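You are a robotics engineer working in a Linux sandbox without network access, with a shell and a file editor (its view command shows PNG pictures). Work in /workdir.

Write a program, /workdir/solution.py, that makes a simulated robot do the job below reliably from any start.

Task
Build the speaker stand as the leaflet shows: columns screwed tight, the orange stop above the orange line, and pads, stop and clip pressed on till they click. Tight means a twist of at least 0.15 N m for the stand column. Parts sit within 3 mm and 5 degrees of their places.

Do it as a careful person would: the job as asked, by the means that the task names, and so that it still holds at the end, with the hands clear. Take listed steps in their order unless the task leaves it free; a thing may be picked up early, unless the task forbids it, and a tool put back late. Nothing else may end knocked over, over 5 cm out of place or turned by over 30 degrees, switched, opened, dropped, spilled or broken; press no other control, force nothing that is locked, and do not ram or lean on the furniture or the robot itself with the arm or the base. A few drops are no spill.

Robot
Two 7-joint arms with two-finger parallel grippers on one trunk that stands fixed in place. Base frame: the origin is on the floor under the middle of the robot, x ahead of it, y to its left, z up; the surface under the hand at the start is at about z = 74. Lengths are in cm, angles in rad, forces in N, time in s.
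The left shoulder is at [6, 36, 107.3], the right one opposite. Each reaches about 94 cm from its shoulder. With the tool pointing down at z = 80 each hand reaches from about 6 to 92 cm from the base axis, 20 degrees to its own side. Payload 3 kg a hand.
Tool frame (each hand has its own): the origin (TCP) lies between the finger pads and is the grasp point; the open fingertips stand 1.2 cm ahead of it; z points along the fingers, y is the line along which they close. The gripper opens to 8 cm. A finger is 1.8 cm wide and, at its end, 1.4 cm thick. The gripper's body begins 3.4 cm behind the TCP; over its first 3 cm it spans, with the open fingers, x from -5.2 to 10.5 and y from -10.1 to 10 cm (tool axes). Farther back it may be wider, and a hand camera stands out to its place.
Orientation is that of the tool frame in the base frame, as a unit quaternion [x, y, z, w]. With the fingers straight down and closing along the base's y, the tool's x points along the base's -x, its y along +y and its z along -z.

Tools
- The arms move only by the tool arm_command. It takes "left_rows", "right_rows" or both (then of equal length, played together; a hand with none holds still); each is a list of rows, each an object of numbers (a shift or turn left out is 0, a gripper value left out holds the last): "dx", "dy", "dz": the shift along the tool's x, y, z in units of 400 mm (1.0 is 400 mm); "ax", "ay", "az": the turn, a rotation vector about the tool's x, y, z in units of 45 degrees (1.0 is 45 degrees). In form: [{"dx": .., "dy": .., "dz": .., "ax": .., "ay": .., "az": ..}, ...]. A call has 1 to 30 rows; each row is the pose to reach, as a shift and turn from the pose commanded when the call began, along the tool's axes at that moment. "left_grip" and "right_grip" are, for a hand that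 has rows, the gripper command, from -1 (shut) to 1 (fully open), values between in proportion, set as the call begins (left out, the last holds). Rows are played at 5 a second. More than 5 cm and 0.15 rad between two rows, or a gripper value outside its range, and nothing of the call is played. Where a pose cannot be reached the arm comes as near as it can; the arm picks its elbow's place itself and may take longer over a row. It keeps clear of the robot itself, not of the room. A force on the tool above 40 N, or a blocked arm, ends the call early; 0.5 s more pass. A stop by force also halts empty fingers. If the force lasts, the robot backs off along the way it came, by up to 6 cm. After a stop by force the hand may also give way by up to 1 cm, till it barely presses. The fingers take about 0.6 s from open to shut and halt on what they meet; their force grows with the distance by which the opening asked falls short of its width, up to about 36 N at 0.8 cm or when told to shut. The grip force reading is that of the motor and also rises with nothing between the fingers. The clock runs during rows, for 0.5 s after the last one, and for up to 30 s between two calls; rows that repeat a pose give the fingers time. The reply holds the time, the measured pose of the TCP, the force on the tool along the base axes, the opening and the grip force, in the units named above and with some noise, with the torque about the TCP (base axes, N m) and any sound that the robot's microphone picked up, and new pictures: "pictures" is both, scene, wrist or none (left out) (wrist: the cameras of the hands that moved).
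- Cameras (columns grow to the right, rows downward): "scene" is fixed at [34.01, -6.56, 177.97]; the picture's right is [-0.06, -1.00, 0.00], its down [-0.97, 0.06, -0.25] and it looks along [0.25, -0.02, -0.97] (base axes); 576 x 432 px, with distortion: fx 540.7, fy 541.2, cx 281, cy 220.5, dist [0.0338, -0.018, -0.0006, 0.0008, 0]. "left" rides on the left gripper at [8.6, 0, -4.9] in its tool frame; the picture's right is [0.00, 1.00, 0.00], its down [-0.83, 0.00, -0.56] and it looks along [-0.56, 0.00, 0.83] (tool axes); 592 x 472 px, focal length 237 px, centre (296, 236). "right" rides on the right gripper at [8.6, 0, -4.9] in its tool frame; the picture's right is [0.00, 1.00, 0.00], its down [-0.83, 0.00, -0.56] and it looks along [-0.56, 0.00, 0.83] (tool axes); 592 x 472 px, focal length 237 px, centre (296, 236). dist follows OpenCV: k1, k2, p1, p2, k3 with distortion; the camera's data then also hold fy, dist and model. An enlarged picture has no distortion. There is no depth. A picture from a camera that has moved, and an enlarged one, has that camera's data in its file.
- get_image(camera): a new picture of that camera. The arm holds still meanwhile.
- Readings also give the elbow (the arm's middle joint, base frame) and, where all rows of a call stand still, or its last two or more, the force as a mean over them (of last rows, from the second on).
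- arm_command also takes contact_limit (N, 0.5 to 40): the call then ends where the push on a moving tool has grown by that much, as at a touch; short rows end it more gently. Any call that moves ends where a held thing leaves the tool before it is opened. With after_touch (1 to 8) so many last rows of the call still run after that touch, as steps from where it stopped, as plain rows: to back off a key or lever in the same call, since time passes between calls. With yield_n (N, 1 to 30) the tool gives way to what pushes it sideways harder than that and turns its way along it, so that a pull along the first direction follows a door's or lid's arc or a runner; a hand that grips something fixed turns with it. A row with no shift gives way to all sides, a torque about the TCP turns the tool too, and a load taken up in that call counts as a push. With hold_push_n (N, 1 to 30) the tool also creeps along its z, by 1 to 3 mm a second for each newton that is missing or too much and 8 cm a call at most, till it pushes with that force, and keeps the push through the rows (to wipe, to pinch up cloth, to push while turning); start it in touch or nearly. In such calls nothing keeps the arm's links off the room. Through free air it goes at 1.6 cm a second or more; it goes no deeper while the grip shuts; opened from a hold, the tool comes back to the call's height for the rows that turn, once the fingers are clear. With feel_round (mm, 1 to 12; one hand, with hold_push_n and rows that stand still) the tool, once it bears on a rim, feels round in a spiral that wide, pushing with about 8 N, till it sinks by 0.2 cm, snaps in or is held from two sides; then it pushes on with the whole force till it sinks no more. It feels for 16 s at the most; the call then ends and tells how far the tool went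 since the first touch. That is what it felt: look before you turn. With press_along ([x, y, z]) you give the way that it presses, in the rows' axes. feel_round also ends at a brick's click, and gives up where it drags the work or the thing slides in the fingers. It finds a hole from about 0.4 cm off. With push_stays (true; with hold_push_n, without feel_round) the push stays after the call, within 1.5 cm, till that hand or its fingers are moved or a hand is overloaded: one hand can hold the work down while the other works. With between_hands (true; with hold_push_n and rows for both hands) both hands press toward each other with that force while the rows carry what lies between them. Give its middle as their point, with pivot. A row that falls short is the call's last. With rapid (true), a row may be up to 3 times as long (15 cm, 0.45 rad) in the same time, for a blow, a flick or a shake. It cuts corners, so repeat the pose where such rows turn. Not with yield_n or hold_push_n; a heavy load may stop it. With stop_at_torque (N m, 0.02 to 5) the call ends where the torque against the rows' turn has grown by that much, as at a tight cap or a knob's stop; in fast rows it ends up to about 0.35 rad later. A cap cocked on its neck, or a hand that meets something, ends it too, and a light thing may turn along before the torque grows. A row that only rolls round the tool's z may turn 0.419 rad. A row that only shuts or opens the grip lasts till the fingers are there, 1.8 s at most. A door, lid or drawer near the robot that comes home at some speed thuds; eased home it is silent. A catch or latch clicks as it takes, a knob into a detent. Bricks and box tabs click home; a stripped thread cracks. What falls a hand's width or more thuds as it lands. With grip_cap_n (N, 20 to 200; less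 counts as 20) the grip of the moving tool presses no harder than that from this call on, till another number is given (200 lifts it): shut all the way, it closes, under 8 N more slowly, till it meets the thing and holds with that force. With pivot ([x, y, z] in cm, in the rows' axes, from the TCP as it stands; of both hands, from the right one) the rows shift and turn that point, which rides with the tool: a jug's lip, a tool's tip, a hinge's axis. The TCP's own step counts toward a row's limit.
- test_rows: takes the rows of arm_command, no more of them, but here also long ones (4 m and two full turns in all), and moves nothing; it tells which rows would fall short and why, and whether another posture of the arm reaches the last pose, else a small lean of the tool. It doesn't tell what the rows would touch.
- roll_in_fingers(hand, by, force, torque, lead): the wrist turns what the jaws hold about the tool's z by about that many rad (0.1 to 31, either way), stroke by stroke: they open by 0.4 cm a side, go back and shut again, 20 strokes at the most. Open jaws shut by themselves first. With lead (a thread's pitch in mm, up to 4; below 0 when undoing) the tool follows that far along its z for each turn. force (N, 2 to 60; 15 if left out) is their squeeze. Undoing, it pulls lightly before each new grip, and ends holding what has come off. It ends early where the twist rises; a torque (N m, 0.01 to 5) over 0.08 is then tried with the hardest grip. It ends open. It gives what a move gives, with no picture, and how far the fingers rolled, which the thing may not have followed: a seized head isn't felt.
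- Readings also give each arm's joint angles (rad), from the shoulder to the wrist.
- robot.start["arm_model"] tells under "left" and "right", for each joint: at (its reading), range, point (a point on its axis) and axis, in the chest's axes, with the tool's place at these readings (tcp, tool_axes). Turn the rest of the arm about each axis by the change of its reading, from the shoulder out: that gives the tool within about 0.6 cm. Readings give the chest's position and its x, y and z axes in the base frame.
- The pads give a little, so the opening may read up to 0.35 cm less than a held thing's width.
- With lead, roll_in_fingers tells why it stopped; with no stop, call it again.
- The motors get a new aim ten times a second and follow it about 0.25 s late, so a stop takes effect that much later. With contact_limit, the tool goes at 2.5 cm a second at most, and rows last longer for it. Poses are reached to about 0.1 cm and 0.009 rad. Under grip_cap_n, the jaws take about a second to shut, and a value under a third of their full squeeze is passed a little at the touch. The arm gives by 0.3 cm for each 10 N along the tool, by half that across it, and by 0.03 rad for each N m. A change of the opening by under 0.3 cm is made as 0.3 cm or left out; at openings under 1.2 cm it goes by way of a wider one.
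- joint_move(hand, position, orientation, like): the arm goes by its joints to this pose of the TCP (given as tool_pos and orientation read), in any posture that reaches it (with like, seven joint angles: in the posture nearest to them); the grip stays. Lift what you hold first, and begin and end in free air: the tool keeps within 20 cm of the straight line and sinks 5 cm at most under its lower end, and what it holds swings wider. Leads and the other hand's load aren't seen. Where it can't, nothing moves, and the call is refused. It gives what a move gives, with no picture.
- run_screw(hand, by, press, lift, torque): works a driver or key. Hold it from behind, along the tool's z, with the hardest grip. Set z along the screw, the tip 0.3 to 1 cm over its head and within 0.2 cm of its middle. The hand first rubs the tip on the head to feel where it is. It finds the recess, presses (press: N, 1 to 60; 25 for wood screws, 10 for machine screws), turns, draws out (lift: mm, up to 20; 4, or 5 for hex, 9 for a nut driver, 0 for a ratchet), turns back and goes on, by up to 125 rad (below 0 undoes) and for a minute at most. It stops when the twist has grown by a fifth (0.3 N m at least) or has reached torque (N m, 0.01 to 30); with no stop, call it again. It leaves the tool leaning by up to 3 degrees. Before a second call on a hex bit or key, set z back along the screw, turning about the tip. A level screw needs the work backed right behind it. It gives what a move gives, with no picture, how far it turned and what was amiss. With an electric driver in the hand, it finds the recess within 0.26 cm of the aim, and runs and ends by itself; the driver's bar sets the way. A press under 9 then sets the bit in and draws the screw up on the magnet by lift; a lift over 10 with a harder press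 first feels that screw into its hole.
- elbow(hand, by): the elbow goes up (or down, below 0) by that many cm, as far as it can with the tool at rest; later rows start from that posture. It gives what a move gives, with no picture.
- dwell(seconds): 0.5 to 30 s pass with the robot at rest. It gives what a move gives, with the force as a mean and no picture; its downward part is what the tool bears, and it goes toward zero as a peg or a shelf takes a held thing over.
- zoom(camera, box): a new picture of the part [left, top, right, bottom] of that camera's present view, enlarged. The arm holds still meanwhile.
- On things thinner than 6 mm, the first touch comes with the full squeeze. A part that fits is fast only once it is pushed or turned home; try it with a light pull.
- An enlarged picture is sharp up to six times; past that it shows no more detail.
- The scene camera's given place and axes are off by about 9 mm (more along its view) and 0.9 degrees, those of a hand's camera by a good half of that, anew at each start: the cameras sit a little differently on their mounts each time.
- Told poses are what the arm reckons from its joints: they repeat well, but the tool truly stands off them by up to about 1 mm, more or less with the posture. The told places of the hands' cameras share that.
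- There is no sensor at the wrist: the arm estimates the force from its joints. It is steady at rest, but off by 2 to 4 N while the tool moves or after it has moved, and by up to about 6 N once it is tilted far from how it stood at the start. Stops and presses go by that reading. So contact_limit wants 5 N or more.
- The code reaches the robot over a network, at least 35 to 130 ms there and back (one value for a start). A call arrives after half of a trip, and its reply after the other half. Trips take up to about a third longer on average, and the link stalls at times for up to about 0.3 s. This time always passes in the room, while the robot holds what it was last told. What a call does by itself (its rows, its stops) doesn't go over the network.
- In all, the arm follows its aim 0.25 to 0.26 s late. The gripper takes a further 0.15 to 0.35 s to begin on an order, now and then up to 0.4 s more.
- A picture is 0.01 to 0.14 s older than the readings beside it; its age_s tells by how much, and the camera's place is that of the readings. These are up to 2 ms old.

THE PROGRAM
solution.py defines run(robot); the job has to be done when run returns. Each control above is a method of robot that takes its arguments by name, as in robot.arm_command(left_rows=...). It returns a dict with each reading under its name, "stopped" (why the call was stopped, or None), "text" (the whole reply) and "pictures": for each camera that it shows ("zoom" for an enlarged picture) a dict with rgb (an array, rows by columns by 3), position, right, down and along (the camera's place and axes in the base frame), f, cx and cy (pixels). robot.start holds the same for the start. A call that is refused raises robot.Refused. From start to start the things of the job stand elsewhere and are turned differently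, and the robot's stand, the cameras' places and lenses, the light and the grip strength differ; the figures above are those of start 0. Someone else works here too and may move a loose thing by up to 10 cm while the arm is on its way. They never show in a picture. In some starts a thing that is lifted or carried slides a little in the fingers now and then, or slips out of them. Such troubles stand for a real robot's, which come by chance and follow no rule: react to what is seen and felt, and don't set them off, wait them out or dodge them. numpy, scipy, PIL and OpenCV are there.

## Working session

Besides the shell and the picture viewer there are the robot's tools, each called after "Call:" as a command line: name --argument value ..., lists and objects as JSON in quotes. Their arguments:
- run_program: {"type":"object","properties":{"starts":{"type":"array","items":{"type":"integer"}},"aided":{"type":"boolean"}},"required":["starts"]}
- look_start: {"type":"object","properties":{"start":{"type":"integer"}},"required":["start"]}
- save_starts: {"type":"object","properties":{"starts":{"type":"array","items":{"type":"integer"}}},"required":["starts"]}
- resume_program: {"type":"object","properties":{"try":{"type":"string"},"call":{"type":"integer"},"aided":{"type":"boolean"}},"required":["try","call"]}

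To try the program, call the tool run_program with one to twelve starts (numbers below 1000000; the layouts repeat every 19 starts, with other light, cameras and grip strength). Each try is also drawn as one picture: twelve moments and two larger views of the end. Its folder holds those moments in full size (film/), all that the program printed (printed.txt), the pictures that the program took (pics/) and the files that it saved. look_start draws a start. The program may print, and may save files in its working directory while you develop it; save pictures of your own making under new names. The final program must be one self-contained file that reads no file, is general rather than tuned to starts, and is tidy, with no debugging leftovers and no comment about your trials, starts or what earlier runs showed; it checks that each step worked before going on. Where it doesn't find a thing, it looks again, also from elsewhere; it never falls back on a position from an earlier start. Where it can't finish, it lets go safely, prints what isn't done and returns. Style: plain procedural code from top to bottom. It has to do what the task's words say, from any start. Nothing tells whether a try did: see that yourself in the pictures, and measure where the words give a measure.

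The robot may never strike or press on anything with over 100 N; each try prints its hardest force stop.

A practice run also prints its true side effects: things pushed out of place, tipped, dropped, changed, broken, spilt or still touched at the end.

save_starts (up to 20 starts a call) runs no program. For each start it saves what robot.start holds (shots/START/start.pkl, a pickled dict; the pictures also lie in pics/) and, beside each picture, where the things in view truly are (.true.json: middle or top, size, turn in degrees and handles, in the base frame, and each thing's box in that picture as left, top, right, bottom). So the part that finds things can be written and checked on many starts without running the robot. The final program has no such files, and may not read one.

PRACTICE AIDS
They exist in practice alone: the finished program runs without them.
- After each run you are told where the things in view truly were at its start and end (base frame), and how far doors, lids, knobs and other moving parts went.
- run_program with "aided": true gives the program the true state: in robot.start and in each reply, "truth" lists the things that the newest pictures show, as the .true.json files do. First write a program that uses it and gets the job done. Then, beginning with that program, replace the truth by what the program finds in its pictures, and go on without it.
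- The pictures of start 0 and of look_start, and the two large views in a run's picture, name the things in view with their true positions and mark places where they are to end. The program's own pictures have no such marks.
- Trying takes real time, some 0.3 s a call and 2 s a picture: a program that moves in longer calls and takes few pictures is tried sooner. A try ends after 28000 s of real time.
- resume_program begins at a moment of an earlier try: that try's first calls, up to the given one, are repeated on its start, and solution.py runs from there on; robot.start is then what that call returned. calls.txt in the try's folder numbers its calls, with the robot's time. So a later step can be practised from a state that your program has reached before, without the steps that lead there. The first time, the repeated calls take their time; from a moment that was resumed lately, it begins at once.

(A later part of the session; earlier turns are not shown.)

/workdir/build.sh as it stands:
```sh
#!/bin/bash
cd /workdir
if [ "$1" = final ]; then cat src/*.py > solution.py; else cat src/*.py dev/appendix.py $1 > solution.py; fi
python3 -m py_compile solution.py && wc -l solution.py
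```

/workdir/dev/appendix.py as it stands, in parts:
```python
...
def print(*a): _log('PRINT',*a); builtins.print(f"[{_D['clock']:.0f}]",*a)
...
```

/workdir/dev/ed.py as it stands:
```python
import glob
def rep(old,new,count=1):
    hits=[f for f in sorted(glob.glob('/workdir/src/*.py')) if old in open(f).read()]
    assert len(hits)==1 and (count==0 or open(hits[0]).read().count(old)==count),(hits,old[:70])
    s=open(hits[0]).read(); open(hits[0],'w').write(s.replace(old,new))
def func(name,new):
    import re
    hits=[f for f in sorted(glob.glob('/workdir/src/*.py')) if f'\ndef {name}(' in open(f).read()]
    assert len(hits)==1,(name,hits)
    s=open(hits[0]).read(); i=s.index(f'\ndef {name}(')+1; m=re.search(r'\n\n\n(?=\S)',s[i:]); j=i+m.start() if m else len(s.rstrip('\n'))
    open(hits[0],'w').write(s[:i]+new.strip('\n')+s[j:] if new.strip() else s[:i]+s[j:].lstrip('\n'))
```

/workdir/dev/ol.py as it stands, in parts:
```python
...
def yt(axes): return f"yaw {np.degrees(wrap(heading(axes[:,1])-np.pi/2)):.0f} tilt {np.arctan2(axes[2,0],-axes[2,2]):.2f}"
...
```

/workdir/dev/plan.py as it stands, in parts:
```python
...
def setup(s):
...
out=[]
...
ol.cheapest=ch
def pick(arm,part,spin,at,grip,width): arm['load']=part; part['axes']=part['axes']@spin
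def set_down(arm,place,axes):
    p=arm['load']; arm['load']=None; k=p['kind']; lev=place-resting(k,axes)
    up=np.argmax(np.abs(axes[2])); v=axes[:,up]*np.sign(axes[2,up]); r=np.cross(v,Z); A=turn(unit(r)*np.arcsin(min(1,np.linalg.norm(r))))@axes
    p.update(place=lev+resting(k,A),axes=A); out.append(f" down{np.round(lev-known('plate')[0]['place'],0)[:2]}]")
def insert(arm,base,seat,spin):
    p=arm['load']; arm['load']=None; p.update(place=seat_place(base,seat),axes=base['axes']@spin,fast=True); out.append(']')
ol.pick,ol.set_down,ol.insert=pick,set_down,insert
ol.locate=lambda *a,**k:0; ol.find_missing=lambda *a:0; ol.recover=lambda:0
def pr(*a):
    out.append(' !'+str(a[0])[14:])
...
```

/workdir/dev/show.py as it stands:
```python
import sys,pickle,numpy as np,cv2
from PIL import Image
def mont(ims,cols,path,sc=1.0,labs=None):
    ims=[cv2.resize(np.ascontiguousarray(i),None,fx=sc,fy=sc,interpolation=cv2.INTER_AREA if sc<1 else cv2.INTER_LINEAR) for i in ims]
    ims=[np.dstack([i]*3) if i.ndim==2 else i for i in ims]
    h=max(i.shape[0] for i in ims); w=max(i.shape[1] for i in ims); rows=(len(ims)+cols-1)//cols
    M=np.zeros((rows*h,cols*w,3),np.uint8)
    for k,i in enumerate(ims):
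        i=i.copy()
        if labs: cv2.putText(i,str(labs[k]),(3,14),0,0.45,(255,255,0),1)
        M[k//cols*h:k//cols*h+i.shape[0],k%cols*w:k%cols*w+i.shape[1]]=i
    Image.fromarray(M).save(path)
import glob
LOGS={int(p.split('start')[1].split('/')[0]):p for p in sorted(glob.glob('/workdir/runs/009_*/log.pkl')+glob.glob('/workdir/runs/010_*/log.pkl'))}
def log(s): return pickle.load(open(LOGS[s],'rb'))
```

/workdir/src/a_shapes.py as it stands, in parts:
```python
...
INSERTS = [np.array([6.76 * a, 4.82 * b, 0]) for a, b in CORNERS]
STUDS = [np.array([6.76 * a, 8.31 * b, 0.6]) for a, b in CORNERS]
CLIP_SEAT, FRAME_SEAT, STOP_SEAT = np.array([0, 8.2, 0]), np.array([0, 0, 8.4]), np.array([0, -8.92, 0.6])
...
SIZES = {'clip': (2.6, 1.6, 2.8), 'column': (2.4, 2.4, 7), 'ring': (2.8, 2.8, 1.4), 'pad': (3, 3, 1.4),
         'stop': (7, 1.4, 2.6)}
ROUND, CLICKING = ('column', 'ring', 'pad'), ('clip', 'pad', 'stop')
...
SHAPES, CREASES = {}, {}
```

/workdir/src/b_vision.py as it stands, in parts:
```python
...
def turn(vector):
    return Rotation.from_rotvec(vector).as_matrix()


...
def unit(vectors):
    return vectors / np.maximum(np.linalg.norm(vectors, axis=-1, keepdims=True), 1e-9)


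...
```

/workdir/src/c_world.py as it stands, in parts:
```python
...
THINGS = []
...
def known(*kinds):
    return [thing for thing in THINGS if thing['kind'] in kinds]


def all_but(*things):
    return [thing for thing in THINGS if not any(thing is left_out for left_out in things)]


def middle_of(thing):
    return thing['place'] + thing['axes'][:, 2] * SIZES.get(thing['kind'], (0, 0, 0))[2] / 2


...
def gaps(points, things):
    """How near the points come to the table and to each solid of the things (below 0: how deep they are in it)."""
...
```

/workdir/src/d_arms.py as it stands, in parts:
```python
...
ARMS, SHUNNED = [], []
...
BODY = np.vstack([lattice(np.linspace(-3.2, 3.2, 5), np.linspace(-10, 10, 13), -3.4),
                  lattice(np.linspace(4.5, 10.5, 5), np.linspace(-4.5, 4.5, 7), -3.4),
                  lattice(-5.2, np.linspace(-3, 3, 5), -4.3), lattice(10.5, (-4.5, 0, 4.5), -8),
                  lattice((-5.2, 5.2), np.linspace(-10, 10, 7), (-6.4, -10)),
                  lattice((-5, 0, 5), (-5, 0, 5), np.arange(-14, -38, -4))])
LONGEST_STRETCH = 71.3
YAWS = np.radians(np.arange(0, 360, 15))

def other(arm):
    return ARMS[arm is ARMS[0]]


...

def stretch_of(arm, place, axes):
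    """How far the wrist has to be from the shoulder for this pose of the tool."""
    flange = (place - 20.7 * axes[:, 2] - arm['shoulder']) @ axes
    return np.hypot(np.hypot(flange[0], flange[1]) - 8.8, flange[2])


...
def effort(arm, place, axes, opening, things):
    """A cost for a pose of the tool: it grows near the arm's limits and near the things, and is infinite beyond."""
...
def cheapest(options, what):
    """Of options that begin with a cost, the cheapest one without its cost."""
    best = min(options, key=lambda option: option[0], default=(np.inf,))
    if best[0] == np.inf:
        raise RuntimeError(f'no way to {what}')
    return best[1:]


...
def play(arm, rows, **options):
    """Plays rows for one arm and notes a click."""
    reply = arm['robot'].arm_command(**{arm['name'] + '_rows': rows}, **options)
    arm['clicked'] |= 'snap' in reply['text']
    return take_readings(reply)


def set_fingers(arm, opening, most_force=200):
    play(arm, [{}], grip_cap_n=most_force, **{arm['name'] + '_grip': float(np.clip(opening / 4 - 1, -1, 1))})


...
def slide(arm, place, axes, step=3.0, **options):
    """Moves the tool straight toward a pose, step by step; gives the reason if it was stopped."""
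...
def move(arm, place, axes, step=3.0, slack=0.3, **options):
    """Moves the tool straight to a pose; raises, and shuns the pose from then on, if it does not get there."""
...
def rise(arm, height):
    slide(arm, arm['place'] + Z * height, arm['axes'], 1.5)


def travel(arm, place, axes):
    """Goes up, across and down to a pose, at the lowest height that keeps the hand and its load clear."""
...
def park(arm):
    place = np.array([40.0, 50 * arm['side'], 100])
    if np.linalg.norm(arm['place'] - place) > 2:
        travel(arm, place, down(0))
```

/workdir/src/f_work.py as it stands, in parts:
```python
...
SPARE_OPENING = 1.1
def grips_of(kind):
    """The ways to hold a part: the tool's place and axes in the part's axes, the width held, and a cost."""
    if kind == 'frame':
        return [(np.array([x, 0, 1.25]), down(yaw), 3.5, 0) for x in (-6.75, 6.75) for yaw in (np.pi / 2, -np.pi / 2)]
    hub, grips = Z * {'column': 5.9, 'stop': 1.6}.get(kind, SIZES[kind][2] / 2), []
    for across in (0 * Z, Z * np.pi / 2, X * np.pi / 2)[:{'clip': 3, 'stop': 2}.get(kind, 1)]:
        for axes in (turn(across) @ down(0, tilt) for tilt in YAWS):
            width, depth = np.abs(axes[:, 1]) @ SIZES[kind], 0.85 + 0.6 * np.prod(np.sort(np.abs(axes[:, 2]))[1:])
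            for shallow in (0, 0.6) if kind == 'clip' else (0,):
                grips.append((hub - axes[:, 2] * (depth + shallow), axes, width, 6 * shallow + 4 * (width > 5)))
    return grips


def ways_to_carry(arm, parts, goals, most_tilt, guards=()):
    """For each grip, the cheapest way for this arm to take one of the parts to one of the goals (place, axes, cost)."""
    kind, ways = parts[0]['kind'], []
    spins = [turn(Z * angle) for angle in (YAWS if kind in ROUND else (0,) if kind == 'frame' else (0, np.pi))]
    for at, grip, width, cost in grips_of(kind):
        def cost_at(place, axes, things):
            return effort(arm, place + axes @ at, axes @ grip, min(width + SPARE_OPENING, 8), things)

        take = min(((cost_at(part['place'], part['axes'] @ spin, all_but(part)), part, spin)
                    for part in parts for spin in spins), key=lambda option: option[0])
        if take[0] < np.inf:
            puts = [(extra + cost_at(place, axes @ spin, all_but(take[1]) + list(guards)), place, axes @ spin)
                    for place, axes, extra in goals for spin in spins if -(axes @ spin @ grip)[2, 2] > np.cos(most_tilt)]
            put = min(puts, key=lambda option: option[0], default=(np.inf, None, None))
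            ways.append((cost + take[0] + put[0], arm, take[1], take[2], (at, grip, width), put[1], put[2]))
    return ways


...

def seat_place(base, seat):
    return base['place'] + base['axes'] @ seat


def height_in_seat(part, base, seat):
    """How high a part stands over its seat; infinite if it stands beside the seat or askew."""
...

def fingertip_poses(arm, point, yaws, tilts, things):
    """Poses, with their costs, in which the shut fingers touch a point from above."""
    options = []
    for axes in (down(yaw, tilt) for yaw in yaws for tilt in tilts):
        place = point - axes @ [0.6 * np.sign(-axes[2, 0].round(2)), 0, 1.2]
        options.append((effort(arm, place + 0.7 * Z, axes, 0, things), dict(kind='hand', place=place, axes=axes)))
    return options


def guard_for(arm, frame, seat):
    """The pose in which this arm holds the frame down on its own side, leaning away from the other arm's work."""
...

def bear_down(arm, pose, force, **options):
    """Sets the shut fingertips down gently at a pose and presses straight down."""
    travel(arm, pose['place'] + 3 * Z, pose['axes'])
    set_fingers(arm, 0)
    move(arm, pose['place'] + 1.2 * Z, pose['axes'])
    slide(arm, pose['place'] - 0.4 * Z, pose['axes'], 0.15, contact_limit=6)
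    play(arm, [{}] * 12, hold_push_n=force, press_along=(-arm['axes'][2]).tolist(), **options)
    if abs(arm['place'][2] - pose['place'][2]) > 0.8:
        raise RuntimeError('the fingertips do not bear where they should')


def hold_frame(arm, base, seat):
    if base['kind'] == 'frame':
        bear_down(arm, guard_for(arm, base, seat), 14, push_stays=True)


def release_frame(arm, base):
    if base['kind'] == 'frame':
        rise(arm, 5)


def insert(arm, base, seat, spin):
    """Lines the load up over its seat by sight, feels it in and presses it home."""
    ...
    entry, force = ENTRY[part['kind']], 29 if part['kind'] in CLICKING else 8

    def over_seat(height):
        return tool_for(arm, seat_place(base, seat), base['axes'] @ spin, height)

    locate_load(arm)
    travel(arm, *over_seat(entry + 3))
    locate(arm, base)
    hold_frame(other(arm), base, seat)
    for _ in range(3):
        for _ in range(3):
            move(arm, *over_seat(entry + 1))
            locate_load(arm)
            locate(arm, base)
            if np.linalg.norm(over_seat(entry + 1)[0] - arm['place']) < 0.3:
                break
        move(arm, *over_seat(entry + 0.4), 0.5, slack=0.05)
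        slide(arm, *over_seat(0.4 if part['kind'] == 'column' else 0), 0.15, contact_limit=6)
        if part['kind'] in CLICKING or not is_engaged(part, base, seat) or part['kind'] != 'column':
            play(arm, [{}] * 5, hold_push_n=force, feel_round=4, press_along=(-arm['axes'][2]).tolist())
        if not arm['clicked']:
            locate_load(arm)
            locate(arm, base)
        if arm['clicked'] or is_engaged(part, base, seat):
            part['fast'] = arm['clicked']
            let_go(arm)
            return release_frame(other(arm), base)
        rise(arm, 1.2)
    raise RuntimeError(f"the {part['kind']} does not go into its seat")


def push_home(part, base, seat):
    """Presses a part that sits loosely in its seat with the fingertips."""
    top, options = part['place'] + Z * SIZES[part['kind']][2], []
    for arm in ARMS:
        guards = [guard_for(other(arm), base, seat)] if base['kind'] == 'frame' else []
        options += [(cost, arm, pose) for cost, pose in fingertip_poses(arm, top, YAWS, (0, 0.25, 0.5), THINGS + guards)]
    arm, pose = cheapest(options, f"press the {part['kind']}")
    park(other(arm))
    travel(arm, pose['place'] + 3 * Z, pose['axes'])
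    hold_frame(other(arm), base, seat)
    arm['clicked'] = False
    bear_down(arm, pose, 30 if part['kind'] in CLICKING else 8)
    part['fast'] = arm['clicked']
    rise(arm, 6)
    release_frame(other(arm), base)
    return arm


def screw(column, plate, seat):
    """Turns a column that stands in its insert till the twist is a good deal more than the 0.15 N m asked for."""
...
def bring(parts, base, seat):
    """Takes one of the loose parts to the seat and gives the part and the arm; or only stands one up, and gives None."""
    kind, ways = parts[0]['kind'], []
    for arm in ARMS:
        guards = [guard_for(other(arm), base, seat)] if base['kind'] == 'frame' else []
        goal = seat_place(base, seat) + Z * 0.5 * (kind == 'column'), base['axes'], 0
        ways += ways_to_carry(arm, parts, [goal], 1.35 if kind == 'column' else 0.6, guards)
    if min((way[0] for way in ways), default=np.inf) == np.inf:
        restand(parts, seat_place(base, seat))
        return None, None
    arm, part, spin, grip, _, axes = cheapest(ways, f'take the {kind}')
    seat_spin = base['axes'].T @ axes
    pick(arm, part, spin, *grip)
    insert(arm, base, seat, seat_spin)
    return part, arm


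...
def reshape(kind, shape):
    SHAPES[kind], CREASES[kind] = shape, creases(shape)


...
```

```bash
cd /workdir && cat > /tmp/t4.py <<'E'
import sys; sys.argv=['x','none']
exec(open('/workdir/dev/plan.py').read())
def build(s,pads):
    setup(s); plate,frame=known('plate')[0],known('frame')[0]
    add=lambda base,kind,seat: reshape(base, SHAPES[base] + [(a,b,m+seat,h) for a,b,m,h in SHAPES[kind]])
    add('plate','clip',CLIP_SEAT)
    for i in INSERTS: add('plate','column',i); add('plate','ring',i+7*Z)
    frame.update(place=seat_place(plate,FRAME_SEAT),axes=plate['axes'])
    if pads:
        for st in STUDS: add('frame','pad',st)
    THINGS[:]=[t for t in THINGS if t['kind'] not in ('clip','column','ring','pad')]
    return plate,frame
for s in (0,3,4,7,8,9,17):
    plate,frame=build(s,True); print('layout',s,'seat',seat_place(frame,STOP_SEAT).round(1),'leaflet x',known('leaflet')[0]['place'].round(1))
    for arm in ARMS:
        g=guard_for(other(arm),frame,STOP_SEAT); rows=[]
        for at,grip,w,c in grips_of('stop'):
            for sp in (np.eye(3),turn(Z*np.pi)):
                A=frame['axes']@sp; p=seat_place(frame,STOP_SEAT)+A@at; a=A@grip
                if -a[2,2]>np.cos(0.6) and abs(a[2,1])<0.1:
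                    e=effort(arm,p,a,min(w+1.1,8),all_but(known('stop')[0]))
                    if e<np.inf: rows.append(f"{yt(a)} w{w:.0f} e{e:.0f} gap{gaps(p+BODY@a.T,[g]).min():.1f}")
        print('  ',arm['name'],'guard',yt(g['axes']),'|',' ; '.join(rows).replace('yaw ','').replace(' tilt ','/'))
E
python3 /tmp/t4.py; grep -n "guard\|hold" dev/t*.py dev/e*.py | head -20
```

```text
layout 0 seat [ 79.1 -14.7  84.4] leaflet x [86.  -3.8 74.1]
   left guard yaw 70 tilt -0.50 | 
   right guard yaw -93 tilt -0.50 | 70/0.00 w1 e1 gap-1.6 ; 70/0.26 w1 e5 gap-2.9 ; 70/-0.52 w1 e4 gap1.5 ; 70/-0.26 w1 e1 gap0.1
layout 3 seat [71.1 -5.6 84.4] leaflet x [84.8 -4.9 74.1]
   left guard yaw 67 tilt -0.50 | 67/0.00 w1 e2 gap-3.3 ; -113/0.00 w1 e1 gap-1.6 ; 67/0.26 w1 e3 gap-4.5 ; -113/0.26 w1 e3 gap-3.0 ; -113/0.52 w1 e6 gap-4.0 ; -113/-0.52 w1 e5 gap1.4 ; 67/-0.26 w1 e4 gap-3.7 ; -113/-0.26 w1 e2 gap-0.6
   right guard yaw -113 tilt -0.50 | 67/0.00 w1 e0 gap-1.6 ; 67/0.26 w1 e2 gap-3.0 ; 67/-0.52 w1 e4 gap1.4 ; 67/-0.26 w1 e1 gap-0.6 ; -23/0.26 w7 e16 gap-2.7 ; 157/-0.26 w7 e16 gap-2.7
layout 4 seat [ 44.3 -10.4  84.4] leaflet x [ 73.1 -21.6  74.2]
   left guard yaw 87 tilt -0.50 | -93/0.00 w1 e0 gap-1.6 ; -93/0.26 w1 e1 gap-3.0 ; -93/0.52 w1 e2 gap-4.0 ; -93/-0.52 w1 e4 gap1.4 ; -93/-0.26 w1 e1 gap-0.6 ; 177/0.26 w7 e16 gap-2.7 ; 177/0.52 w7 e12 gap-1.5 ; -3/-0.52 w7 e12 gap-1.3 ; -3/-0.26 w7 e16 gap-2.7
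   right guard yaw -93 tilt -0.50 | 87/0.00 w1 e0 gap-1.6 ; 87/0.26 w1 e1 gap-3.0 ; 87/0.52 w1 e2 gap-4.0 ; 87/-0.52 w1 e4 gap1.4 ; 87/-0.26 w1 e1 gap-0.6 ; 177/0.26 w7 e16 gap-2.7 ; 177/0.52 w7 e12 gap-1.5 ; -3/-0.52 w7 e12 gap-1.3 ; -3/-0.26 w7 e16 gap-2.7
layout 7 seat [ 64.8 -15.2  84.4] leaflet x [72.7 -2.5 74. ]
   left guard yaw 72 tilt -0.50 | -108/0.00 w1 e2 gap-1.6 ; -108/-0.52 w1 e4 gap1.4 ; -108/-0.26 w1 e2 gap-0.6
   right guard yaw -108 tilt -0.50 | 72/0.00 w1 e0 gap-1.6 ; 72/0.26 w1 e1 gap-3.0 ; 72/0.52 w1 e2 gap-4.0 ; 72/-0.52 w1 e4 gap1.4 ; 72/-0.26 w1 e1 gap-0.6 ; -18/0.26 w7 e16 gap-2.7 ; -18/0.52 w7 e12 gap-1.5 ; 162/-0.52 w7 e12 gap-1.3 ; 162/-0.26 w7 e16 gap-2.7
layout 8 seat [ 58.6 -14.1  84.4] leaflet x [ 85.9 -14.2  74.1]
   left guard yaw 70 tilt -0.50 | -110/0.00 w1 e0 gap-1.6 ; -110/0.26 w1 e1 gap-3.0 ; -110/0.52 w1 e4 gap-4.0 ; -110/-0.52 w1 e4 gap1.4 ; -110/-0.26 w1 e1 gap-0.6 ; 160/0.26 w7 e16 gap-2.7 ; 160/0.52 w7 e12 gap-1.5 ; -20/-0.52 w7 e12 gap-1.3 ; -20/-0.26 w7 e15 gap-2.7
   right guard yaw -93 tilt -0.50 | 70/0.00 w1 e0 gap-3.5 ; 70/0.26 w1 e1 gap-4.0 ; 70/0.52 w1 e2 gap-6.6 ; 70/-0.52 w1 e4 gap-1.1 ; 70/-0.26 w1 e1 gap-2.7 ; 160/0.26 w7 e16 gap-3.9 ; 160/0.52 w7 e12 gap-3.2 ; -20/-0.52 w7 e12 gap-2.5 ; -20/-0.26 w7 e16 gap-3.9
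layout 9 seat [ 61.4 -20.5  84.4] leaflet x [ 87.3 -15.2  74.1]
   left guard yaw 95 tilt -0.50 | -85/0.00 w1 e3 gap-1.6 ; -85/-0.52 w1 e4 gap1.4 ; -85/-0.26 w1 e1 gap-0.6 ; -175/0.26 w7 e16 gap-2.7 ; -175/0.52 w7 e12 gap-1.5 ; 5/-0.52 w7 e12 gap-1.3 ; 5/-0.26 w7 e16 gap-2.7
   right guard yaw -68 tilt -0.50 | -85/0.00 w1 e1 gap-4.3 ; 95/0.00 w1 e0 gap-3.5 ; -85/0.26 w1 e2 gap-4.7 ; 95/0.26 w1 e1 gap-4.0 ; 95/0.52 w1 e2 gap-6.6 ; 95/-0.52 w1 e4 gap-1.1 ; -85/-0.26 w1 e2 gap-4.0 ; 95/-0.26 w1 e1 gap-2.7 ; -175/0.26 w7 e16 gap-3.9 ; -175/0.52 w7 e12 gap-3.2 ; 5/-0.52 w7 e11 gap-2.5 ; 5/-0.26 w7 e15 gap-3.9
layout 17 seat [40.8  2.2 84.4] leaflet x [72.4 -0.7 74.2]
   left guard yaw 62 tilt -0.50 | -118/0.00 w1 e0 gap-1.6 ; 62/0.00 w1 e1 gap-3.3 ; -118/0.26 w1 e1 gap-3.0 ; -118/0.52 w1 e2 gap-4.0 ; -118/-0.52 w1 e4 gap1.4 ; -118/-0.26 w1 e1 gap-0.6 ; 152/0.26 w7 e16 gap-2.7 ; 152/0.52 w7 e12 gap-1.5 ; -28/-0.52 w7 e11 gap-1.3 ; -28/-0.26 w7 e15 gap-2.7
   right guard yaw -118 tilt -0.50 | -118/0.00 w1 e1 gap-3.3 ; 62/0.00 w1 e0 gap-1.6 ; 62/0.26 w1 e1 gap-3.0 ; 62/0.52 w1 e2 gap-4.0 ; 62/-0.52 w1 e4 gap1.4 ; 62/-0.26 w1 e1 gap-0.6 ; 152/0.26 w7 e15 gap-2.7 ; 152/0.52 w7 e11 gap-1.5 ; -28/-0.52 w7 e12 gap-1.3 ; -28/-0.26 w7 e16 gap-2.7
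dev/e2.py:20:    r=say(still(robot,H,5,hold_push_n=8,feel_round=4,pictures='wrist'),H,'feel'); tr(S['r'],'stand column','stand base plate')
dev/e3.py:14:    r=say(still(robot,H,5,hold_push_n=force,feel_round=feel,pictures='wrist'),H,'feel'); tr(r,name,'stand base plate','top frame')
dev/e3.py:37:        if pose(H)[0][2]>82.3: r=say(still(robot,H,5,hold_push_n=8,feel_round=4,pictures='wrist'),H,'feel')
dev/e4.py:14:    r=say(still(robot,H,5,hold_push_n=force,feel_round=feel,pictures='wrist'),H,'feel'); tr(r,name,'stand base plate','top frame')
dev/e4.py:37:        if pose(H)[0][2]>84.5: r=say(still(robot,H,5,hold_push_n=8,feel_round=4,pictures='wrist'),H,'feel')
dev/e4.py:53:    r=say(still(robot,H,5,hold_push_n=10,feel_round=4,pictures='wrist'),H,'feel'); tr(r,'top frame','stand base plate')
dev/e6.py:6:def hold(robot,H,h,yaw,tilt):
dev/e6.py:8:    say(mv(robot,H,h+[0,0,85.0],contact_limit=6,step=0.15),H,'holdtouch')
dev/e6.py:9:    say(still(robot,H,5,hold_push_n=12,push_stays=True,press_along=list(map(float,pose(H)[1].T@[0,0,-1]))),H,'hold')
dev/e6.py:21:    hold(robot,'right',st(1,0),1.57,-0.2)
dev/e6.py:27:            r=go(robot,H,s+[0,0,z],down(-1.57),hold=3); print(round(z,2),r[H+'_tool_pos'],r[H+'_contact_force'],r['right_contact_force'][2],r['right_tool_pos'][2],[e for e in extra(r) if 'heard' in e or 'stopped' in e])
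dev/e6.py:34:        r=go(robot,H,s+[0,0,z],down(0),hold=3); print(round(z,2),r[H+'_tool_pos'],r[H+'_contact_force'],[e for e in extra(r) if 'heard' in e or 'stopped' in e])
```

```bash
cd /workdir && ls runs/012_start14 runs/012_start14/film | head -40; ls runs/011_start14/film; cat dev/e6.py | head -50; cat runs/012_start14/printed.txt | cut -c1-220 | head -70
```

```text
runs/012_start14:
calls.txt
film
film.png
pics
printed.txt
solution.py

runs/012_start14/film:
00_644s.png
01_644s.png
02_649s.png
03_649s.png
04_649s.png
05_684s.png
06_684s.png
07_721s.png
08_721s.png
09_721s.png
10_746s.png
11_746s.png
00_0s.png
01_17s.png
02_30s.png
03_110s.png
04_163s.png
05_279s.png
06_385s.png
07_536s.png
08_631s.png
09_681s.png
10_710s.png
11_740s.png
def pick(robot,H,c,z,yaw,up=92,g=0.0):
    p=pose(H)[0]
    if p[2]<up-1: mv(robot,H,[p[0],p[1],up])
    mv(robot,H,c+[0,0,up],yaw,0,grip=g); mv(robot,H,c+[0,0,z+2]); mv(robot,H,c+[0,0,z],contact_limit=10,step=0.3)
    say(grip(robot,H,-1),H,'grip'); mv(robot,H,c+[0,0,z+3],step=1.5); mv(robot,H,c+[0,0,up])
def hold(robot,H,h,yaw,tilt):
    mv(robot,H,h+[0,0,92],yaw,tilt,grip=-1); mv(robot,H,h+[0,0,86.6]); 
    say(mv(robot,H,h+[0,0,85.0],contact_limit=6,step=0.15),H,'holdtouch')
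    say(still(robot,H,5,hold_push_n=12,push_stays=True,press_along=list(map(float,pose(H)[1].T@[0,0,-1]))),H,'hold')
def over(robot,H,a,b,yaw,off):
    r=robot.get_image(camera=H); t=things(r,'top frame')[0]; s=flat(t)+Rz(np.radians(t['yaw']))@[a*6.76,b*8.25,0]+[off,0,0]
    mv(robot,H,s+[0,0,92],yaw); mv(robot,H,s+[0,0,88]); r=say(mv(robot,H,s+[0,0,87.2],pictures='wrist'),H,'over'); print(s.round(2), [t['centre'] for t in things(r,'cork pad') if t['centre'][2]>86])
    return s
def run(robot):
    r=note(robot.dwell(seconds=0.5))
    mv(robot,'right',[50,-35,100],1.57,0)
    T=truth(robot)
    t=things(T,'top frame')[0]; f=flat(t); Rf=Rz(np.radians(t['yaw']))
    pads=sorted([flat(t) for t in things(T,'cork pad')],key=lambda c:c[1])
    st=lambda a,b: f+Rf@[a*6.76,b*8.25,0]
    hold(robot,'right',st(1,0),1.57,-0.2)
    H='left'
    for k,(ab,off) in enumerate((((-1,1),0),((-1,-1),0.12))):
        pick(robot,H,pads[k],75.9,0)
        s=over(robot,H,*ab,-1.57,off)
        for z in np.arange(86.7,84.9,-0.15):
            r=go(robot,H,s+[0,0,z],down(-1.57),hold=3); print(round(z,2),r[H+'_tool_pos'],r[H+'_contact_force'],r['right_contact_force'][2],r['right_tool_pos'][2],[e for e in extra(r) if 'heard' in e or 'stopped' in e])
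            if 'snap' in r['text'] or r[H+'_contact_force'][2]>26: break
        say(grip(robot,H,0.2),H,'open'); r=mv(robot,H,s+[0,0,92],pictures='wrist'); tr(r,'cork pad','top frame')
    pick(robot,H,pads[2],75.9,0)
    p=pose('right')[0]; mv(robot,'right',p+[0,0,6]); mv(robot,'right',[45,-45,100],1.0,0)
    mv(robot,H,f+[-5,5,95],0); s=over(robot,H,1,1,0,0)
    for z in np.arange(86.7,85.0,-0.15):
        r=go(robot,H,s+[0,0,z],down(0),hold=3); print(round(z,2),r[H+'_tool_pos'],r[H+'_contact_force'],[e for e in extra(r) if 'heard' in e or 'stopped' in e])
        if 'snap' in r['text'] or r[H+'_contact_force'][2]>4: break
    say(grip(robot,H,0.2),H,'open'); r=mv(robot,H,s+[0,0,92],pictures='wrist'); tr(r,'cork pad','top frame')
holdtouch [54.32, -12.57, 85.82] [1.6, -1.1, -0.4] 0.0 t=654.9 ['the force on the tool changed by as much as was asked']
hold [54.34, -12.57, 85.81] [-0.3, -2.3, 12.7] 0.0 t=656.4 []
grip [43.01, 13.04, 75.94] [0.3, 1.5, 0.4] 2.91 t=663.0 []
over [61.3, 1.73, 87.2] [0.6, 1.0, 0.3] 2.91 t=670.3 []
[61.33  1.65  0.  ] [[61.3, 1.7, 86.4]]
86.7 [61.39, 1.69, 86.74] [1.2, 0.6, 0.6] 12.5 85.81 []
86.55 [61.34, 1.61, 86.56] [1.8, 0.9, 0.3] 12.6 85.81 []
86.4 [61.35, 1.64, 86.35] [3.2, 1.9, 0.9] 12.6 85.81 []
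86.25 [61.31, 1.67, 86.32] [4.1, 1.3, 1.6] 12.7 85.81 []
86.1 [61.36, 1.67, 86.05] [2.5, 1.5, 3.0] 12.6 85.81 []
85.95 [61.35, 1.67, 86.05] [2.3, 0.7, 4.6] 12.5 85.81 []
85.8 [61.37, 1.63, 86.03] [1.7, 4.1, 10.9] 12.1 85.81 []
85.65 [61.37, 1.63, 86.02] [1.9, 4.3, 16.0] 12.2 85.81 []
85.5 [61.39, 1.66, 85.9] [0.6, 4.4, 23.2] 11.8 85.81 ['heard: snap']
open [61.8, 1.7, 85.93] [10.6, -1.1, 2.0] 4.64 t=684.3 []
   T top frame [53.6, -5.7, 84.5] -84.0 0 [83.8, 85.2] {}
   T cork pad [61.2, 1.8, 85.1] 174.0 0 [84.4, 85.8] {}
grip [43.63, 19.06, 75.89] [1.3, -0.1, 1.5] 2.91 t=693.7 []
over [44.95, 0.17, 87.21] [0.2, 0.8, 1.4] 2.91 t=701.4 []
[44.91  0.16  0.  ] [[44.9, 0.1, 86.4]]
86.7 [44.91, 0.15, 86.71] [1.1, 0.9, 0.7] 11.8 85.81 []
86.55 [44.92, 0.16, 86.59] [0.8, 0.2, 1.8] 11.8 85.81 []
86.4 [44.91, 0.15, 86.59] [0.4, 1.4, 6.0] 11.8 85.81 []
86.25 [44.94, 0.11, 86.59] [-0.9, 2.5, 13.5] 11.4 85.81 []
86.1 [44.96, 0.07, 86.52] [-2.1, 2.6, 25.3] 11.2 85.81 []
85.95 [45.0, 0.04, 86.47] [-3.4, 2.4, 37.2] 11.5 85.85 []
open [45.01, -0.02, 86.5] [0.0, -0.6, 0.9] 4.8 t=711.8 []
   T top frame [53.7, -5.7, 84.5] -84.0 0 [83.8, 85.2] {}
   T cork pad [45.2, -0.2, 85.6] 174.0 23 [84.2, 87.0] {}
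   T cork pad [61.2, 1.8, 85.1] 174.0 0 [84.4, 85.8] {}
grip [44.24, 25.03, 75.94] [-0.1, 0.4, 0.7] 2.91 t=721.2 []
over [62.55, -11.59, 87.24] [0.4, 0.1, 1.3] 2.91 t=733.4 []
[ 62.61 -11.56   0.  ] [[62.6, -11.6, 86.4]]
86.7 [62.67, -11.6, 86.66] [-0.5, 1.0, 0.9] []
86.55 [62.58, -11.49, 86.62] [0.5, -0.5, 1.0] []
86.4 [62.56, -11.58, 86.31] [-2.5, 1.3, 1.4] []
86.25 [62.57, -11.59, 86.3] [-3.6, 0.8, 1.5] []
86.1 [62.57, -11.61, 86.11] [-3.7, 0.7, 1.5] []
85.95 [62.57, -11.6, 86.06] [-4.9, 0.2, 3.9] []
85.8 [62.58, -11.6, 86.05] [-6.1, 1.3, 7.8] []
open [62.57, -11.59, 86.07] [0.0, 1.0, -0.1] 4.8 t=745.0 []
   T top frame [53.7, -5.7, 84.5] -84.0 0 [83.8, 85.2] {}
   T cork pad [62.6, -11.6, 85.2] -96.0 0 [84.5, 85.9] {}
   T cork pad [45.1, -0.2, 85.6] 174.0 23 [84.2, 87.1] {}
   T cork pad [61.2, 1.8, 85.1] 174.0 0 [84.4, 85.8] {}
```

```bash
cd /workdir && python3 - <<'E'
import cv2,glob,sys
sys.path.insert(0,'dev')
from show import mont
ims=[]
for f in ['runs/012_start14/film/05_684s.png','runs/012_start14/film/07_721s.png','runs/011_start14/film/08_631s.png']:
    im=cv2.imread(f)[...,::-1]; print(im.shape); ims.append(im.copy())
for s in (10,3,16):
    im=cv2.imread(f'shots/{s}/pics/000_scene.png')[...,::-1]; ims.append(cv2.resize(im,ims[0].shape[1::-1]))
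mont(ims,3,'pics/a.png',min(1.0,600/ims[0].shape[1]),list('abcdef'))
E
```

```text
(400, 640, 3)
(400, 640, 3)
(400, 640, 3)
```

View /workdir/pics/a.png

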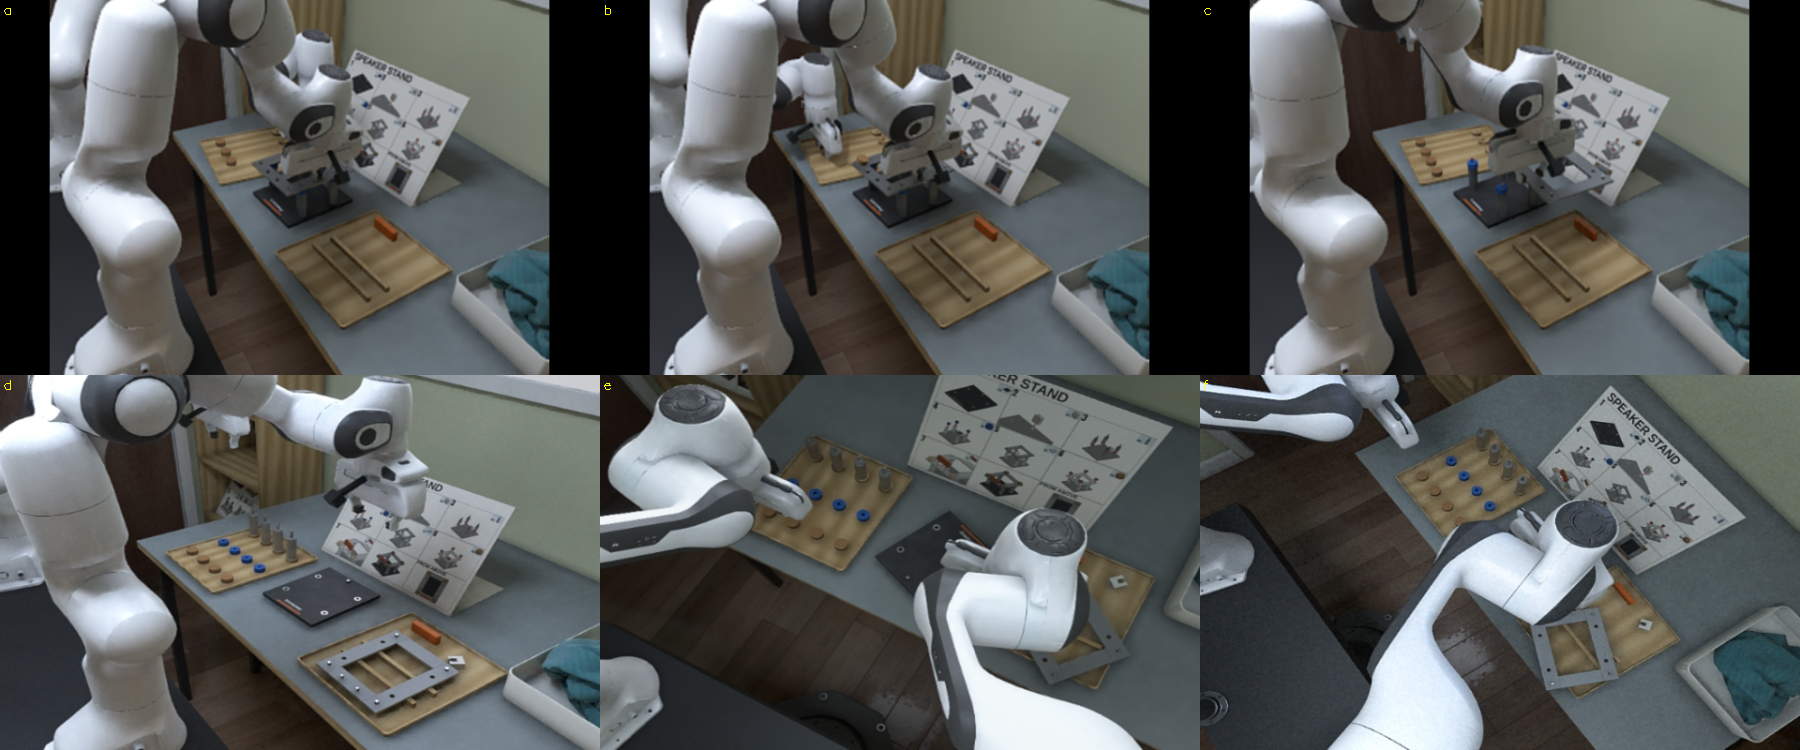

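```bash
cd /workdir/dev && python3 - <<'E'
from ed import *
rep('''LONGEST_STRETCH = 71.3
''','''BALLS = np.array([(0, y, -7, 3.8) for y in (-7, -3.5, 0, 3.5, 7)] + [(x, 0, -6.5, 3.5) for x in (-2, 4.5, 8)]
                 + [(0, 0, -1, 2.5), (0, 0, -14, 8), (0, 0, -21, 6), (0, 0, -28, 6)])
LONGEST_STRETCH = 71.3
''')
func('stretch_of','''
def wrist_of(arm, place, axes):
    """Where the wrist has to be for this pose of the tool."""
    flange = place - 20.7 * axes[:, 2]
    return flange + 8.8 * axes @ unit((arm['shoulder'] - flange) @ axes * [1, 1, 0])


def stretch_of(arm, place, axes):
    return np.linalg.norm(wrist_of(arm, place, axes) - arm['shoulder'])


def bulk_of(arm, place, axes):
    """Balls (x, y, z, radius) that hold the hand and the forearm at this pose of the tool."""
    wrist = wrist_of(arm, place, axes)
    forearm = [np.r_[wrist + length * unit(arm['shoulder'] + 20 * Z - wrist), 6.5] for length in range(0, 25, 6)]
    return np.vstack([np.c_[place + BALLS[:, :3] @ axes.T, BALLS[:, 3]], forearm])
''')
rep("for shallow in (0, 0.6) if kind == 'clip' else (0,):","for shallow in (0,) if kind in ROUND else (0, 0.6):")
func('ways_to_carry','''
def ways_to_carry(arm, parts, goals, most_tilt, guards=None):
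    """For each grip, the cheapest way for this arm to take one of the parts to one of the goals (place, axes, cost)."""
    kind, ways = parts[0]['kind'], []
    spins = [turn(Z * angle) for angle in (YAWS if kind in ROUND else (0,) if kind == 'frame' else (0, np.pi))]
    for at, grip, width, cost in grips_of(kind):
        def cost_at(place, axes, part, guards=None):
            pose = place + axes @ at, axes @ grip
            return effort(arm, *pose, min(width + SPARE_OPENING, 8), all_but(part)) + best_guard(guards, arm, *pose)[0]

        take = min(((cost_at(part['place'], part['axes'] @ spin, part), part, spin)
                    for part in parts for spin in spins), key=lambda option: option[0])
        if take[0] < np.inf:
            puts = [(extra + cost_at(place, axes @ spin, take[1], guards), place, axes @ spin)
                    for place, axes, extra in goals for spin in spins if -(axes @ spin @ grip)[2, 2] > np.cos(most_tilt)]
            put = min(puts, key=lambda option: option[0], default=(np.inf, None, None))
            ways.append((cost + take[0] + put[0], arm, take[1], take[2], (at, grip, width), put[1], put[2]))
    return ways
''')
func('fingertip_poses','')
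func('guard_for','')
rep('''def ways_to_carry(''','''def fingertip_poses(arm, point, tilts):
    """The poses in which the shut fingers can touch a point from above, as (cost, place, axes)."""
    options = []
    for axes in (down(yaw, tilt) for yaw in YAWS for tilt in tilts):
        place = point - axes @ [0.6 * np.sign(-axes[2, 0].round(2)), 0, 1.2]
        options.append((effort(arm, place + 0.7 * Z, axes, 0, THINGS), place, axes))
    return [option for option in options if option[0] < np.inf]


def guards_for(arm, base, seat):
    """The poses in which this arm can keep the frame from tipping under a push at the seat; None on the plate."""
    if base['kind'] != 'frame':
        return None
    x = 6.6 * np.sign(base['axes'][1, 0]) * arm['side']
    points = [seat_place(base, np.array([x, -y * np.sign(seat[1]), 0.6])) for y in (0, 2.6)]
    return [(cost, place, axes, bulk_of(arm, place, axes)) for point in points
            for cost, place, axes in fingertip_poses(arm, point, (-0.5, -0.25, 0.25, 0.5))]


def best_guard(guards, arm, place, axes):
    """The guard (cost, place, axes) that best leaves room for this arm to work at a pose."""
    if not guards:
        return (0 if guards is None else np.inf), None, None
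    own = np.vstack([bulk_of(arm, place + height * Z, axes) for height in (0, 4)])
    balls = np.array([guard[3] for guard in guards])[:, :, None]
    room = (np.linalg.norm(balls[..., :3] - own[:, :3], axis=3) - balls[..., 3] - own[:, 3]).min((1, 2))
    costs = [guard[0] for guard in guards] + np.where(room > 1.5, np.maximum(5 - room, 0) ** 2, np.inf)
    return costs.min(), *guards[costs.argmin()][1:3]


def ways_to_carry(''')
rep('''def seat_place(base, seat):
    return base['place'] + base['axes'] @ seat


''','')
rep('''def middle_of(thing):''','''def seat_place(base, seat):
    return base['place'] + base['axes'] @ seat


def middle_of(thing):''')
func('bear_down','''
def bear_down(arm, place, axes, force, **options):
    """Sets the shut fingertips down gently at a pose and presses straight down."""
    travel(arm, place + 3 * Z, axes)
    set_fingers(arm, 0)
    move(arm, place + 1.2 * Z, axes)
    slide(arm, place - 0.4 * Z, axes, 0.15, contact_limit=6)
    play(arm, [{}] * 12, hold_push_n=force, press_along=(-arm['axes'][2]).tolist(), **options)
    if abs(arm['place'][2] - place[2]) > 0.8:
        raise RuntimeError('the fingertips do not bear where they should')
''')
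func('hold_frame','''
def hold_frame(arm, base, seat, place, axes):
    """Has the other hand hold the frame down, if the seat is on it, for this arm's work at a pose."""
    if base['kind'] == 'frame':
        guard = cheapest([best_guard(guards_for(other(arm), base, seat), arm, place, axes)], 'hold the frame down')
        bear_down(other(arm), *guard, 14, push_stays=True)
''')
func('release_frame','''
def release_frame(arm, base):
    if base['kind'] == 'frame':
        rise(other(arm), 5)
''')
rep('''    hold_frame(other(arm), base, seat)
    for _ in range(3):''','''    hold_frame(arm, base, seat, *over_seat(0))
    for _ in range(3):''')
rep("return release_frame(other(arm), base)","return release_frame(arm, base)")
func('push_home','''
def push_home(part, base, seat):
    """Presses a part that sits loosely in its seat with the fingertips."""
    top, options = part['place'] + Z * SIZES[part['kind']][2], []
    for arm in ARMS:
        guards = guards_for(other(arm), base, seat)
        options += [(cost + best_guard(guards, arm, place, axes)[0], arm, place, axes)
                    for cost, place, axes in fingertip_poses(arm, top, (-0.25, 0, 0.25, 0.5))]
    arm, place, axes = cheapest(options, f"press the {part['kind']}")
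    park(other(arm))
    travel(arm, place + 3 * Z, axes)
    hold_frame(arm, base, seat, place, axes)
    arm['clicked'] = False
    bear_down(arm, place, axes, 30 if part['kind'] in CLICKING else 8)
    part['fast'] = arm['clicked']
    rise(arm, 6)
    release_frame(arm, base)
    return arm
''')
rep('''        guards = [guard_for(other(arm), base, seat)] if base['kind'] == 'frame' else []
        goal = seat_place(base, seat) + Z * 0.5 * (kind == 'column'), base['axes'], 0
        ways += ways_to_carry(arm, parts, [goal], 1.35 if kind == 'column' else 0.6, guards)
''','''        goal = seat_place(base, seat) + Z * 0.5 * (kind == 'column'), base['axes'], 0
        ways += ways_to_carry(arm, parts, [goal], 1.35 if kind == 'column' else 0.6, guards_for(other(arm), base, seat))
''')
s=open('plan.py').read()
s=s.replace("p.update(place=seat_place(base,seat),axes=base['axes']@spin,fast=True); out.append(']')","""p.update(place=seat_place(base,seat),axes=base['axes']@spin,fast=True)
    if base['kind']=='frame':
        g=best_guard(guards_for(other(arm),base,seat),arm,p['place']+p['axes']@arm['g'][0],p['axes']@arm['g'][1]); out.append(f" w{arm['g'][2]:.0f} G{g[0]:.0f} "+yt(g[2]).replace('yaw ','').replace(' tilt ','/'))
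    out.append(']')""").replace("arm['load']=part; part","arm['load']=part; arm['g']=at,grip,width; part")
s=s.replace("    p=arm['load']; arm['load']=None; k=","    if len(out)>7: raise LookupError\n    p=arm['load']; arm['load']=None; k=")
open('plan.py','w').write(s)
E
cd /workdir; K=pad,stop; (python3 dev/plan.py $K 0 1 2 3 4 5 6 7 8 9 > /tmp/p1.txt 2>&1 &  python3 dev/plan.py $K 10 11 12 13 14 15 16 17 18 > /tmp/p2.txt 2>&1; wait); cat /tmp/p1.txt /tmp/p2.txt | sed 's/-0\.00/0/g; s/\.00//g'
```

```text
0 pad [5 r 93/0>-20/0 w3 G2 -60/-0.25]3s [19 l -57/0.52>160/0.52 w3 G4 30/-0.50]2s [6 r 78/0>40/0 w3 G2 -90/-0.50]2s [5 l -57/0>-20/0 w3 G2 120/-0.25]1s 
0 stop [6 r 90/-0.26>70/-0.26 w1 G3 -90/-0.50]1s 
1 pad [5 r 94/0>-2/0 w3 G2 -45/-0.25]3s [5 r 94/0>-2/0 w3 G2 -150/-0.25]3s [5 l -71/0>178/0 w3 G2 30/-0.25]2s [5 l -86/0>178/0 w3 G2 135/-0.25]2s 
1 stop [6 r 97/-0.26>88/-0.26 w1 G3 -60/-0.50]1s 
2 pad [5 r 91/0>13/0 w3 G2 -45/-0.50]3s [5 r 91/0>13/0 w3 G2 -135/-0.25]3s [6 l -59/0>-167/0 w3 G2 45/-0.25]2s [5 l -74/0>-167/0 w3 G2 120/-0.50]2s 
2 stop [6 r 88/-0.26>103/-0.26 w1 G3 -45/-0.50]1s 
3 pad [6 r -60/0>-23/0 w3 G2 -60/-0.25]3s [5 l -60/0>-23/0 w3 G2 45/-0.50]2s [9 r 60/-0.26>22/-0.26 w3 G1 -90/-0.25]2s [4 l -60/0>-23/0 w3 G2 120/-0.25]2s 
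3 stop [6 r 90/-0.26>67/-0.26 w1 G3 -90/-0.50]1s 
4 pad [5 r 103/0>-3/0 w3 G2 -45/-0.25]3s [5 l -77/0>-3/0 w3 G2 30/-0.25]3s [5 r 103/0>-3/0 w3 G2 -150/-0.25]3s [5 l -77/0>-48/0 w3 G2 120/-0.25]2s 
4 stop [6 r 87/-0.26>87/-0.26 w1 G3 -120/-0.50]1s 
5 pad [5 r 105/0>11/0 w3 G2 -45/-0.50]3s [4 r 105/0>11/0 w3 G2 -135/-0.25]3s [5 l -90/0>-169/0 w3 G2 45/-0.25]3s [5 l -90/0>-169/0 w3 G2 120/-0.50]2s 
5 stop [6 r 89/-0.26>101/-0.26 w1 G3 -105/-0.50]1s 
6 pad [5 r 107/0>8/0 w3 G2 -30/-0.25]3s [5 r 107/0>8/0 w3 G2 -135/-0.25]3s [5 l -88/0>-172/0 w3 G2 45/-0.25]3s [5 l -73/0>-172/0 w3 G2 150/-0.25]2s 
6 stop [7 r 95/-0.26>98/-0.26 w1 G3 -105/-0.50]1s 
7 pad [5 r 107/0>-18/0 w3 G2 -60/-0.25]4s [5 l -73/0>-18/0 w3 G2 15/-0.25]3s [5 r 92/0>27/0 w3 G2 -135/-0.25]3s [5 l -88/0>-18/0 w3 G2 120/-0.25]2s 
7 stop [6 r 90/-0.26>72/-0.26 w1 G3 -75/-0.50]1s 
8 pad [5 r 90/0>-20/0 w3 G2 -60/-0.25]3s [11 r 90/-0.26>115/-0.26 w3 G3 -60/-0.50]2s [7 r 90/0>40/0 w3 G2 -90/-0.50]2s [5 l -75/0>-20/0 w3 G2 120/-0.25]2s 
8 stop [11 r 89/-0.26>70/-0.26 w1 G8 -105/-0.50]1s 
9 pad [5 r 89/0>5/0 w3 G2 -60/-0.50]3s [18 l -61/0.52>155/0.52 w3 G3 60/-0.50]2s [6 r 89/0>50/0 w3 G2 -90/-0.50]2s [5 l -76/0>-175/0 w3 G2 120/-0.50]2s 
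9 stop [8 r 88/-0.26>95/-0.26 w1 G5 -90/-0.50]1s 
10 pad [5 r 105/0>4/0 w3 G2 -30/-0.25]3s [5 l -75/0>4/0 w3 G2 45/-0.25]3s [5 r 90/0>4/0 w3 G2 -135/-0.25]2s [5 l -90/0>-41/0 w3 G2 120/-0.25]2s 
10 stop [7 r 90/-0.26>94/-0.26 w1 G3 -105/-0.50]1s 
11 pad [5 r 102/0>18/0 w3 G2 -45/-0.50]3s [4 r 87/0>18/0 w3 G2 -135/-0.25]3s [5 l -78/0>-162/0 w3 G2 45/-0.25]2s [5 l -63/0>-162/0 w3 G2 135/-0.50]2s 
11 stop [6 r 92/-0.26>108/-0.26 w1 G3 -105/-0.50]1s 
12 pad [5 r 106/0>7/0 w3 G2 -30/-0.25]3s [5 r 106/0>7/0 w3 G2 -135/-0.25]3s [5 l -74/0>7/0 w3 G2 45/-0.25]3s [5 l -74/0>-173/0 w3 G2 150/-0.25]2s 
12 stop [6 r 87/-0.26>97/-0.26 w1 G3 -105/-0.50]1s 
13 pad [5 r 90/0>-1/0 w3 G2 -45/-0.25]3s [7 l -75/0>-1/0 w3 G2 45/-0.25]3s [5 r 90/0>44/0 w3 G1 -120/-0.25]2s [5 l -60/0>-46/0 w3 G2 120/-0.25]2s 
13 stop [9 r -87/-0.26>89/-0.26 w1 G3 -60/-0.50]1s 
14 pad [5 r 99/0>5/0 w3 G2 -30/-0.25]3s [5 l -81/0>5/0 w3 G2 45/-0.25]3s [5 r 99/0>5/0 w3 G2 -135/-0.25]2s [5 l -66/0>-40/0 w3 G2 120/-0.25]2s 
14 stop [6 r 94/-0.26>95/-0.26 w1 G3 -105/-0.50]1s 
15 pad [5 r 102/0>16/0 w3 G2 -30/-0.25]3s [5 r 102/0>16/0 w3 G2 -135/-0.25]3s [5 l -78/0>-164/0 w3 G2 45/-0.25]2s [5 l -63/0>-164/0 w3 G2 150/-0.25]2s 
15 stop [6 r 88/-0.26>106/-0.26 w1 G3 -105/-0.50]1s 
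16 pad [6 r 90/0>7/0 w3 G2 -30/-0.25]3s [5 l -60/0>7/0 w3 G2 45/-0.25]3s [6 r -60/0>7/0 w3 G2 -135/-0.25]2s [5 l -60/0>-38/0 w3 G2 135/-0.25]1s 
16 stop [6 r 88/-0.26>97/-0.26 w1 G3 -105/-0.50]1s 
17 pad [5 r 91/0>152/0 w3 G2 -60/-0.25]3s [5 l -59/0>-28/0 w3 G2 15/-0.25]3s [7 r -119/0>152/0 w3 G2 -150/-0.50]2s [4 l -59/0>-28/0 w3 G2 120/-0.25]2s 
17 stop [8 r 90/-0.26>62/-0.26 w1 G3 -150/-0.50]1s 
18 pad [4 r 92/0>-8/0 w3 G2 -45/-0.25]3s [11 r 92/-0.26>127/-0.26 w3 G4 -45/-0.50]3s [5 r 92/0>37/0 w3 G2 -90/-0.50]2s [5 l -88/0>-53/0 w3 G2 120/-0.25]2s 
18 stop [8 r 92/-0.26>82/-0.26 w1 G5 -105/-0.50]1s 
```

```bash
cd /workdir && ./build.sh
```

```text
1212 solution.py
```

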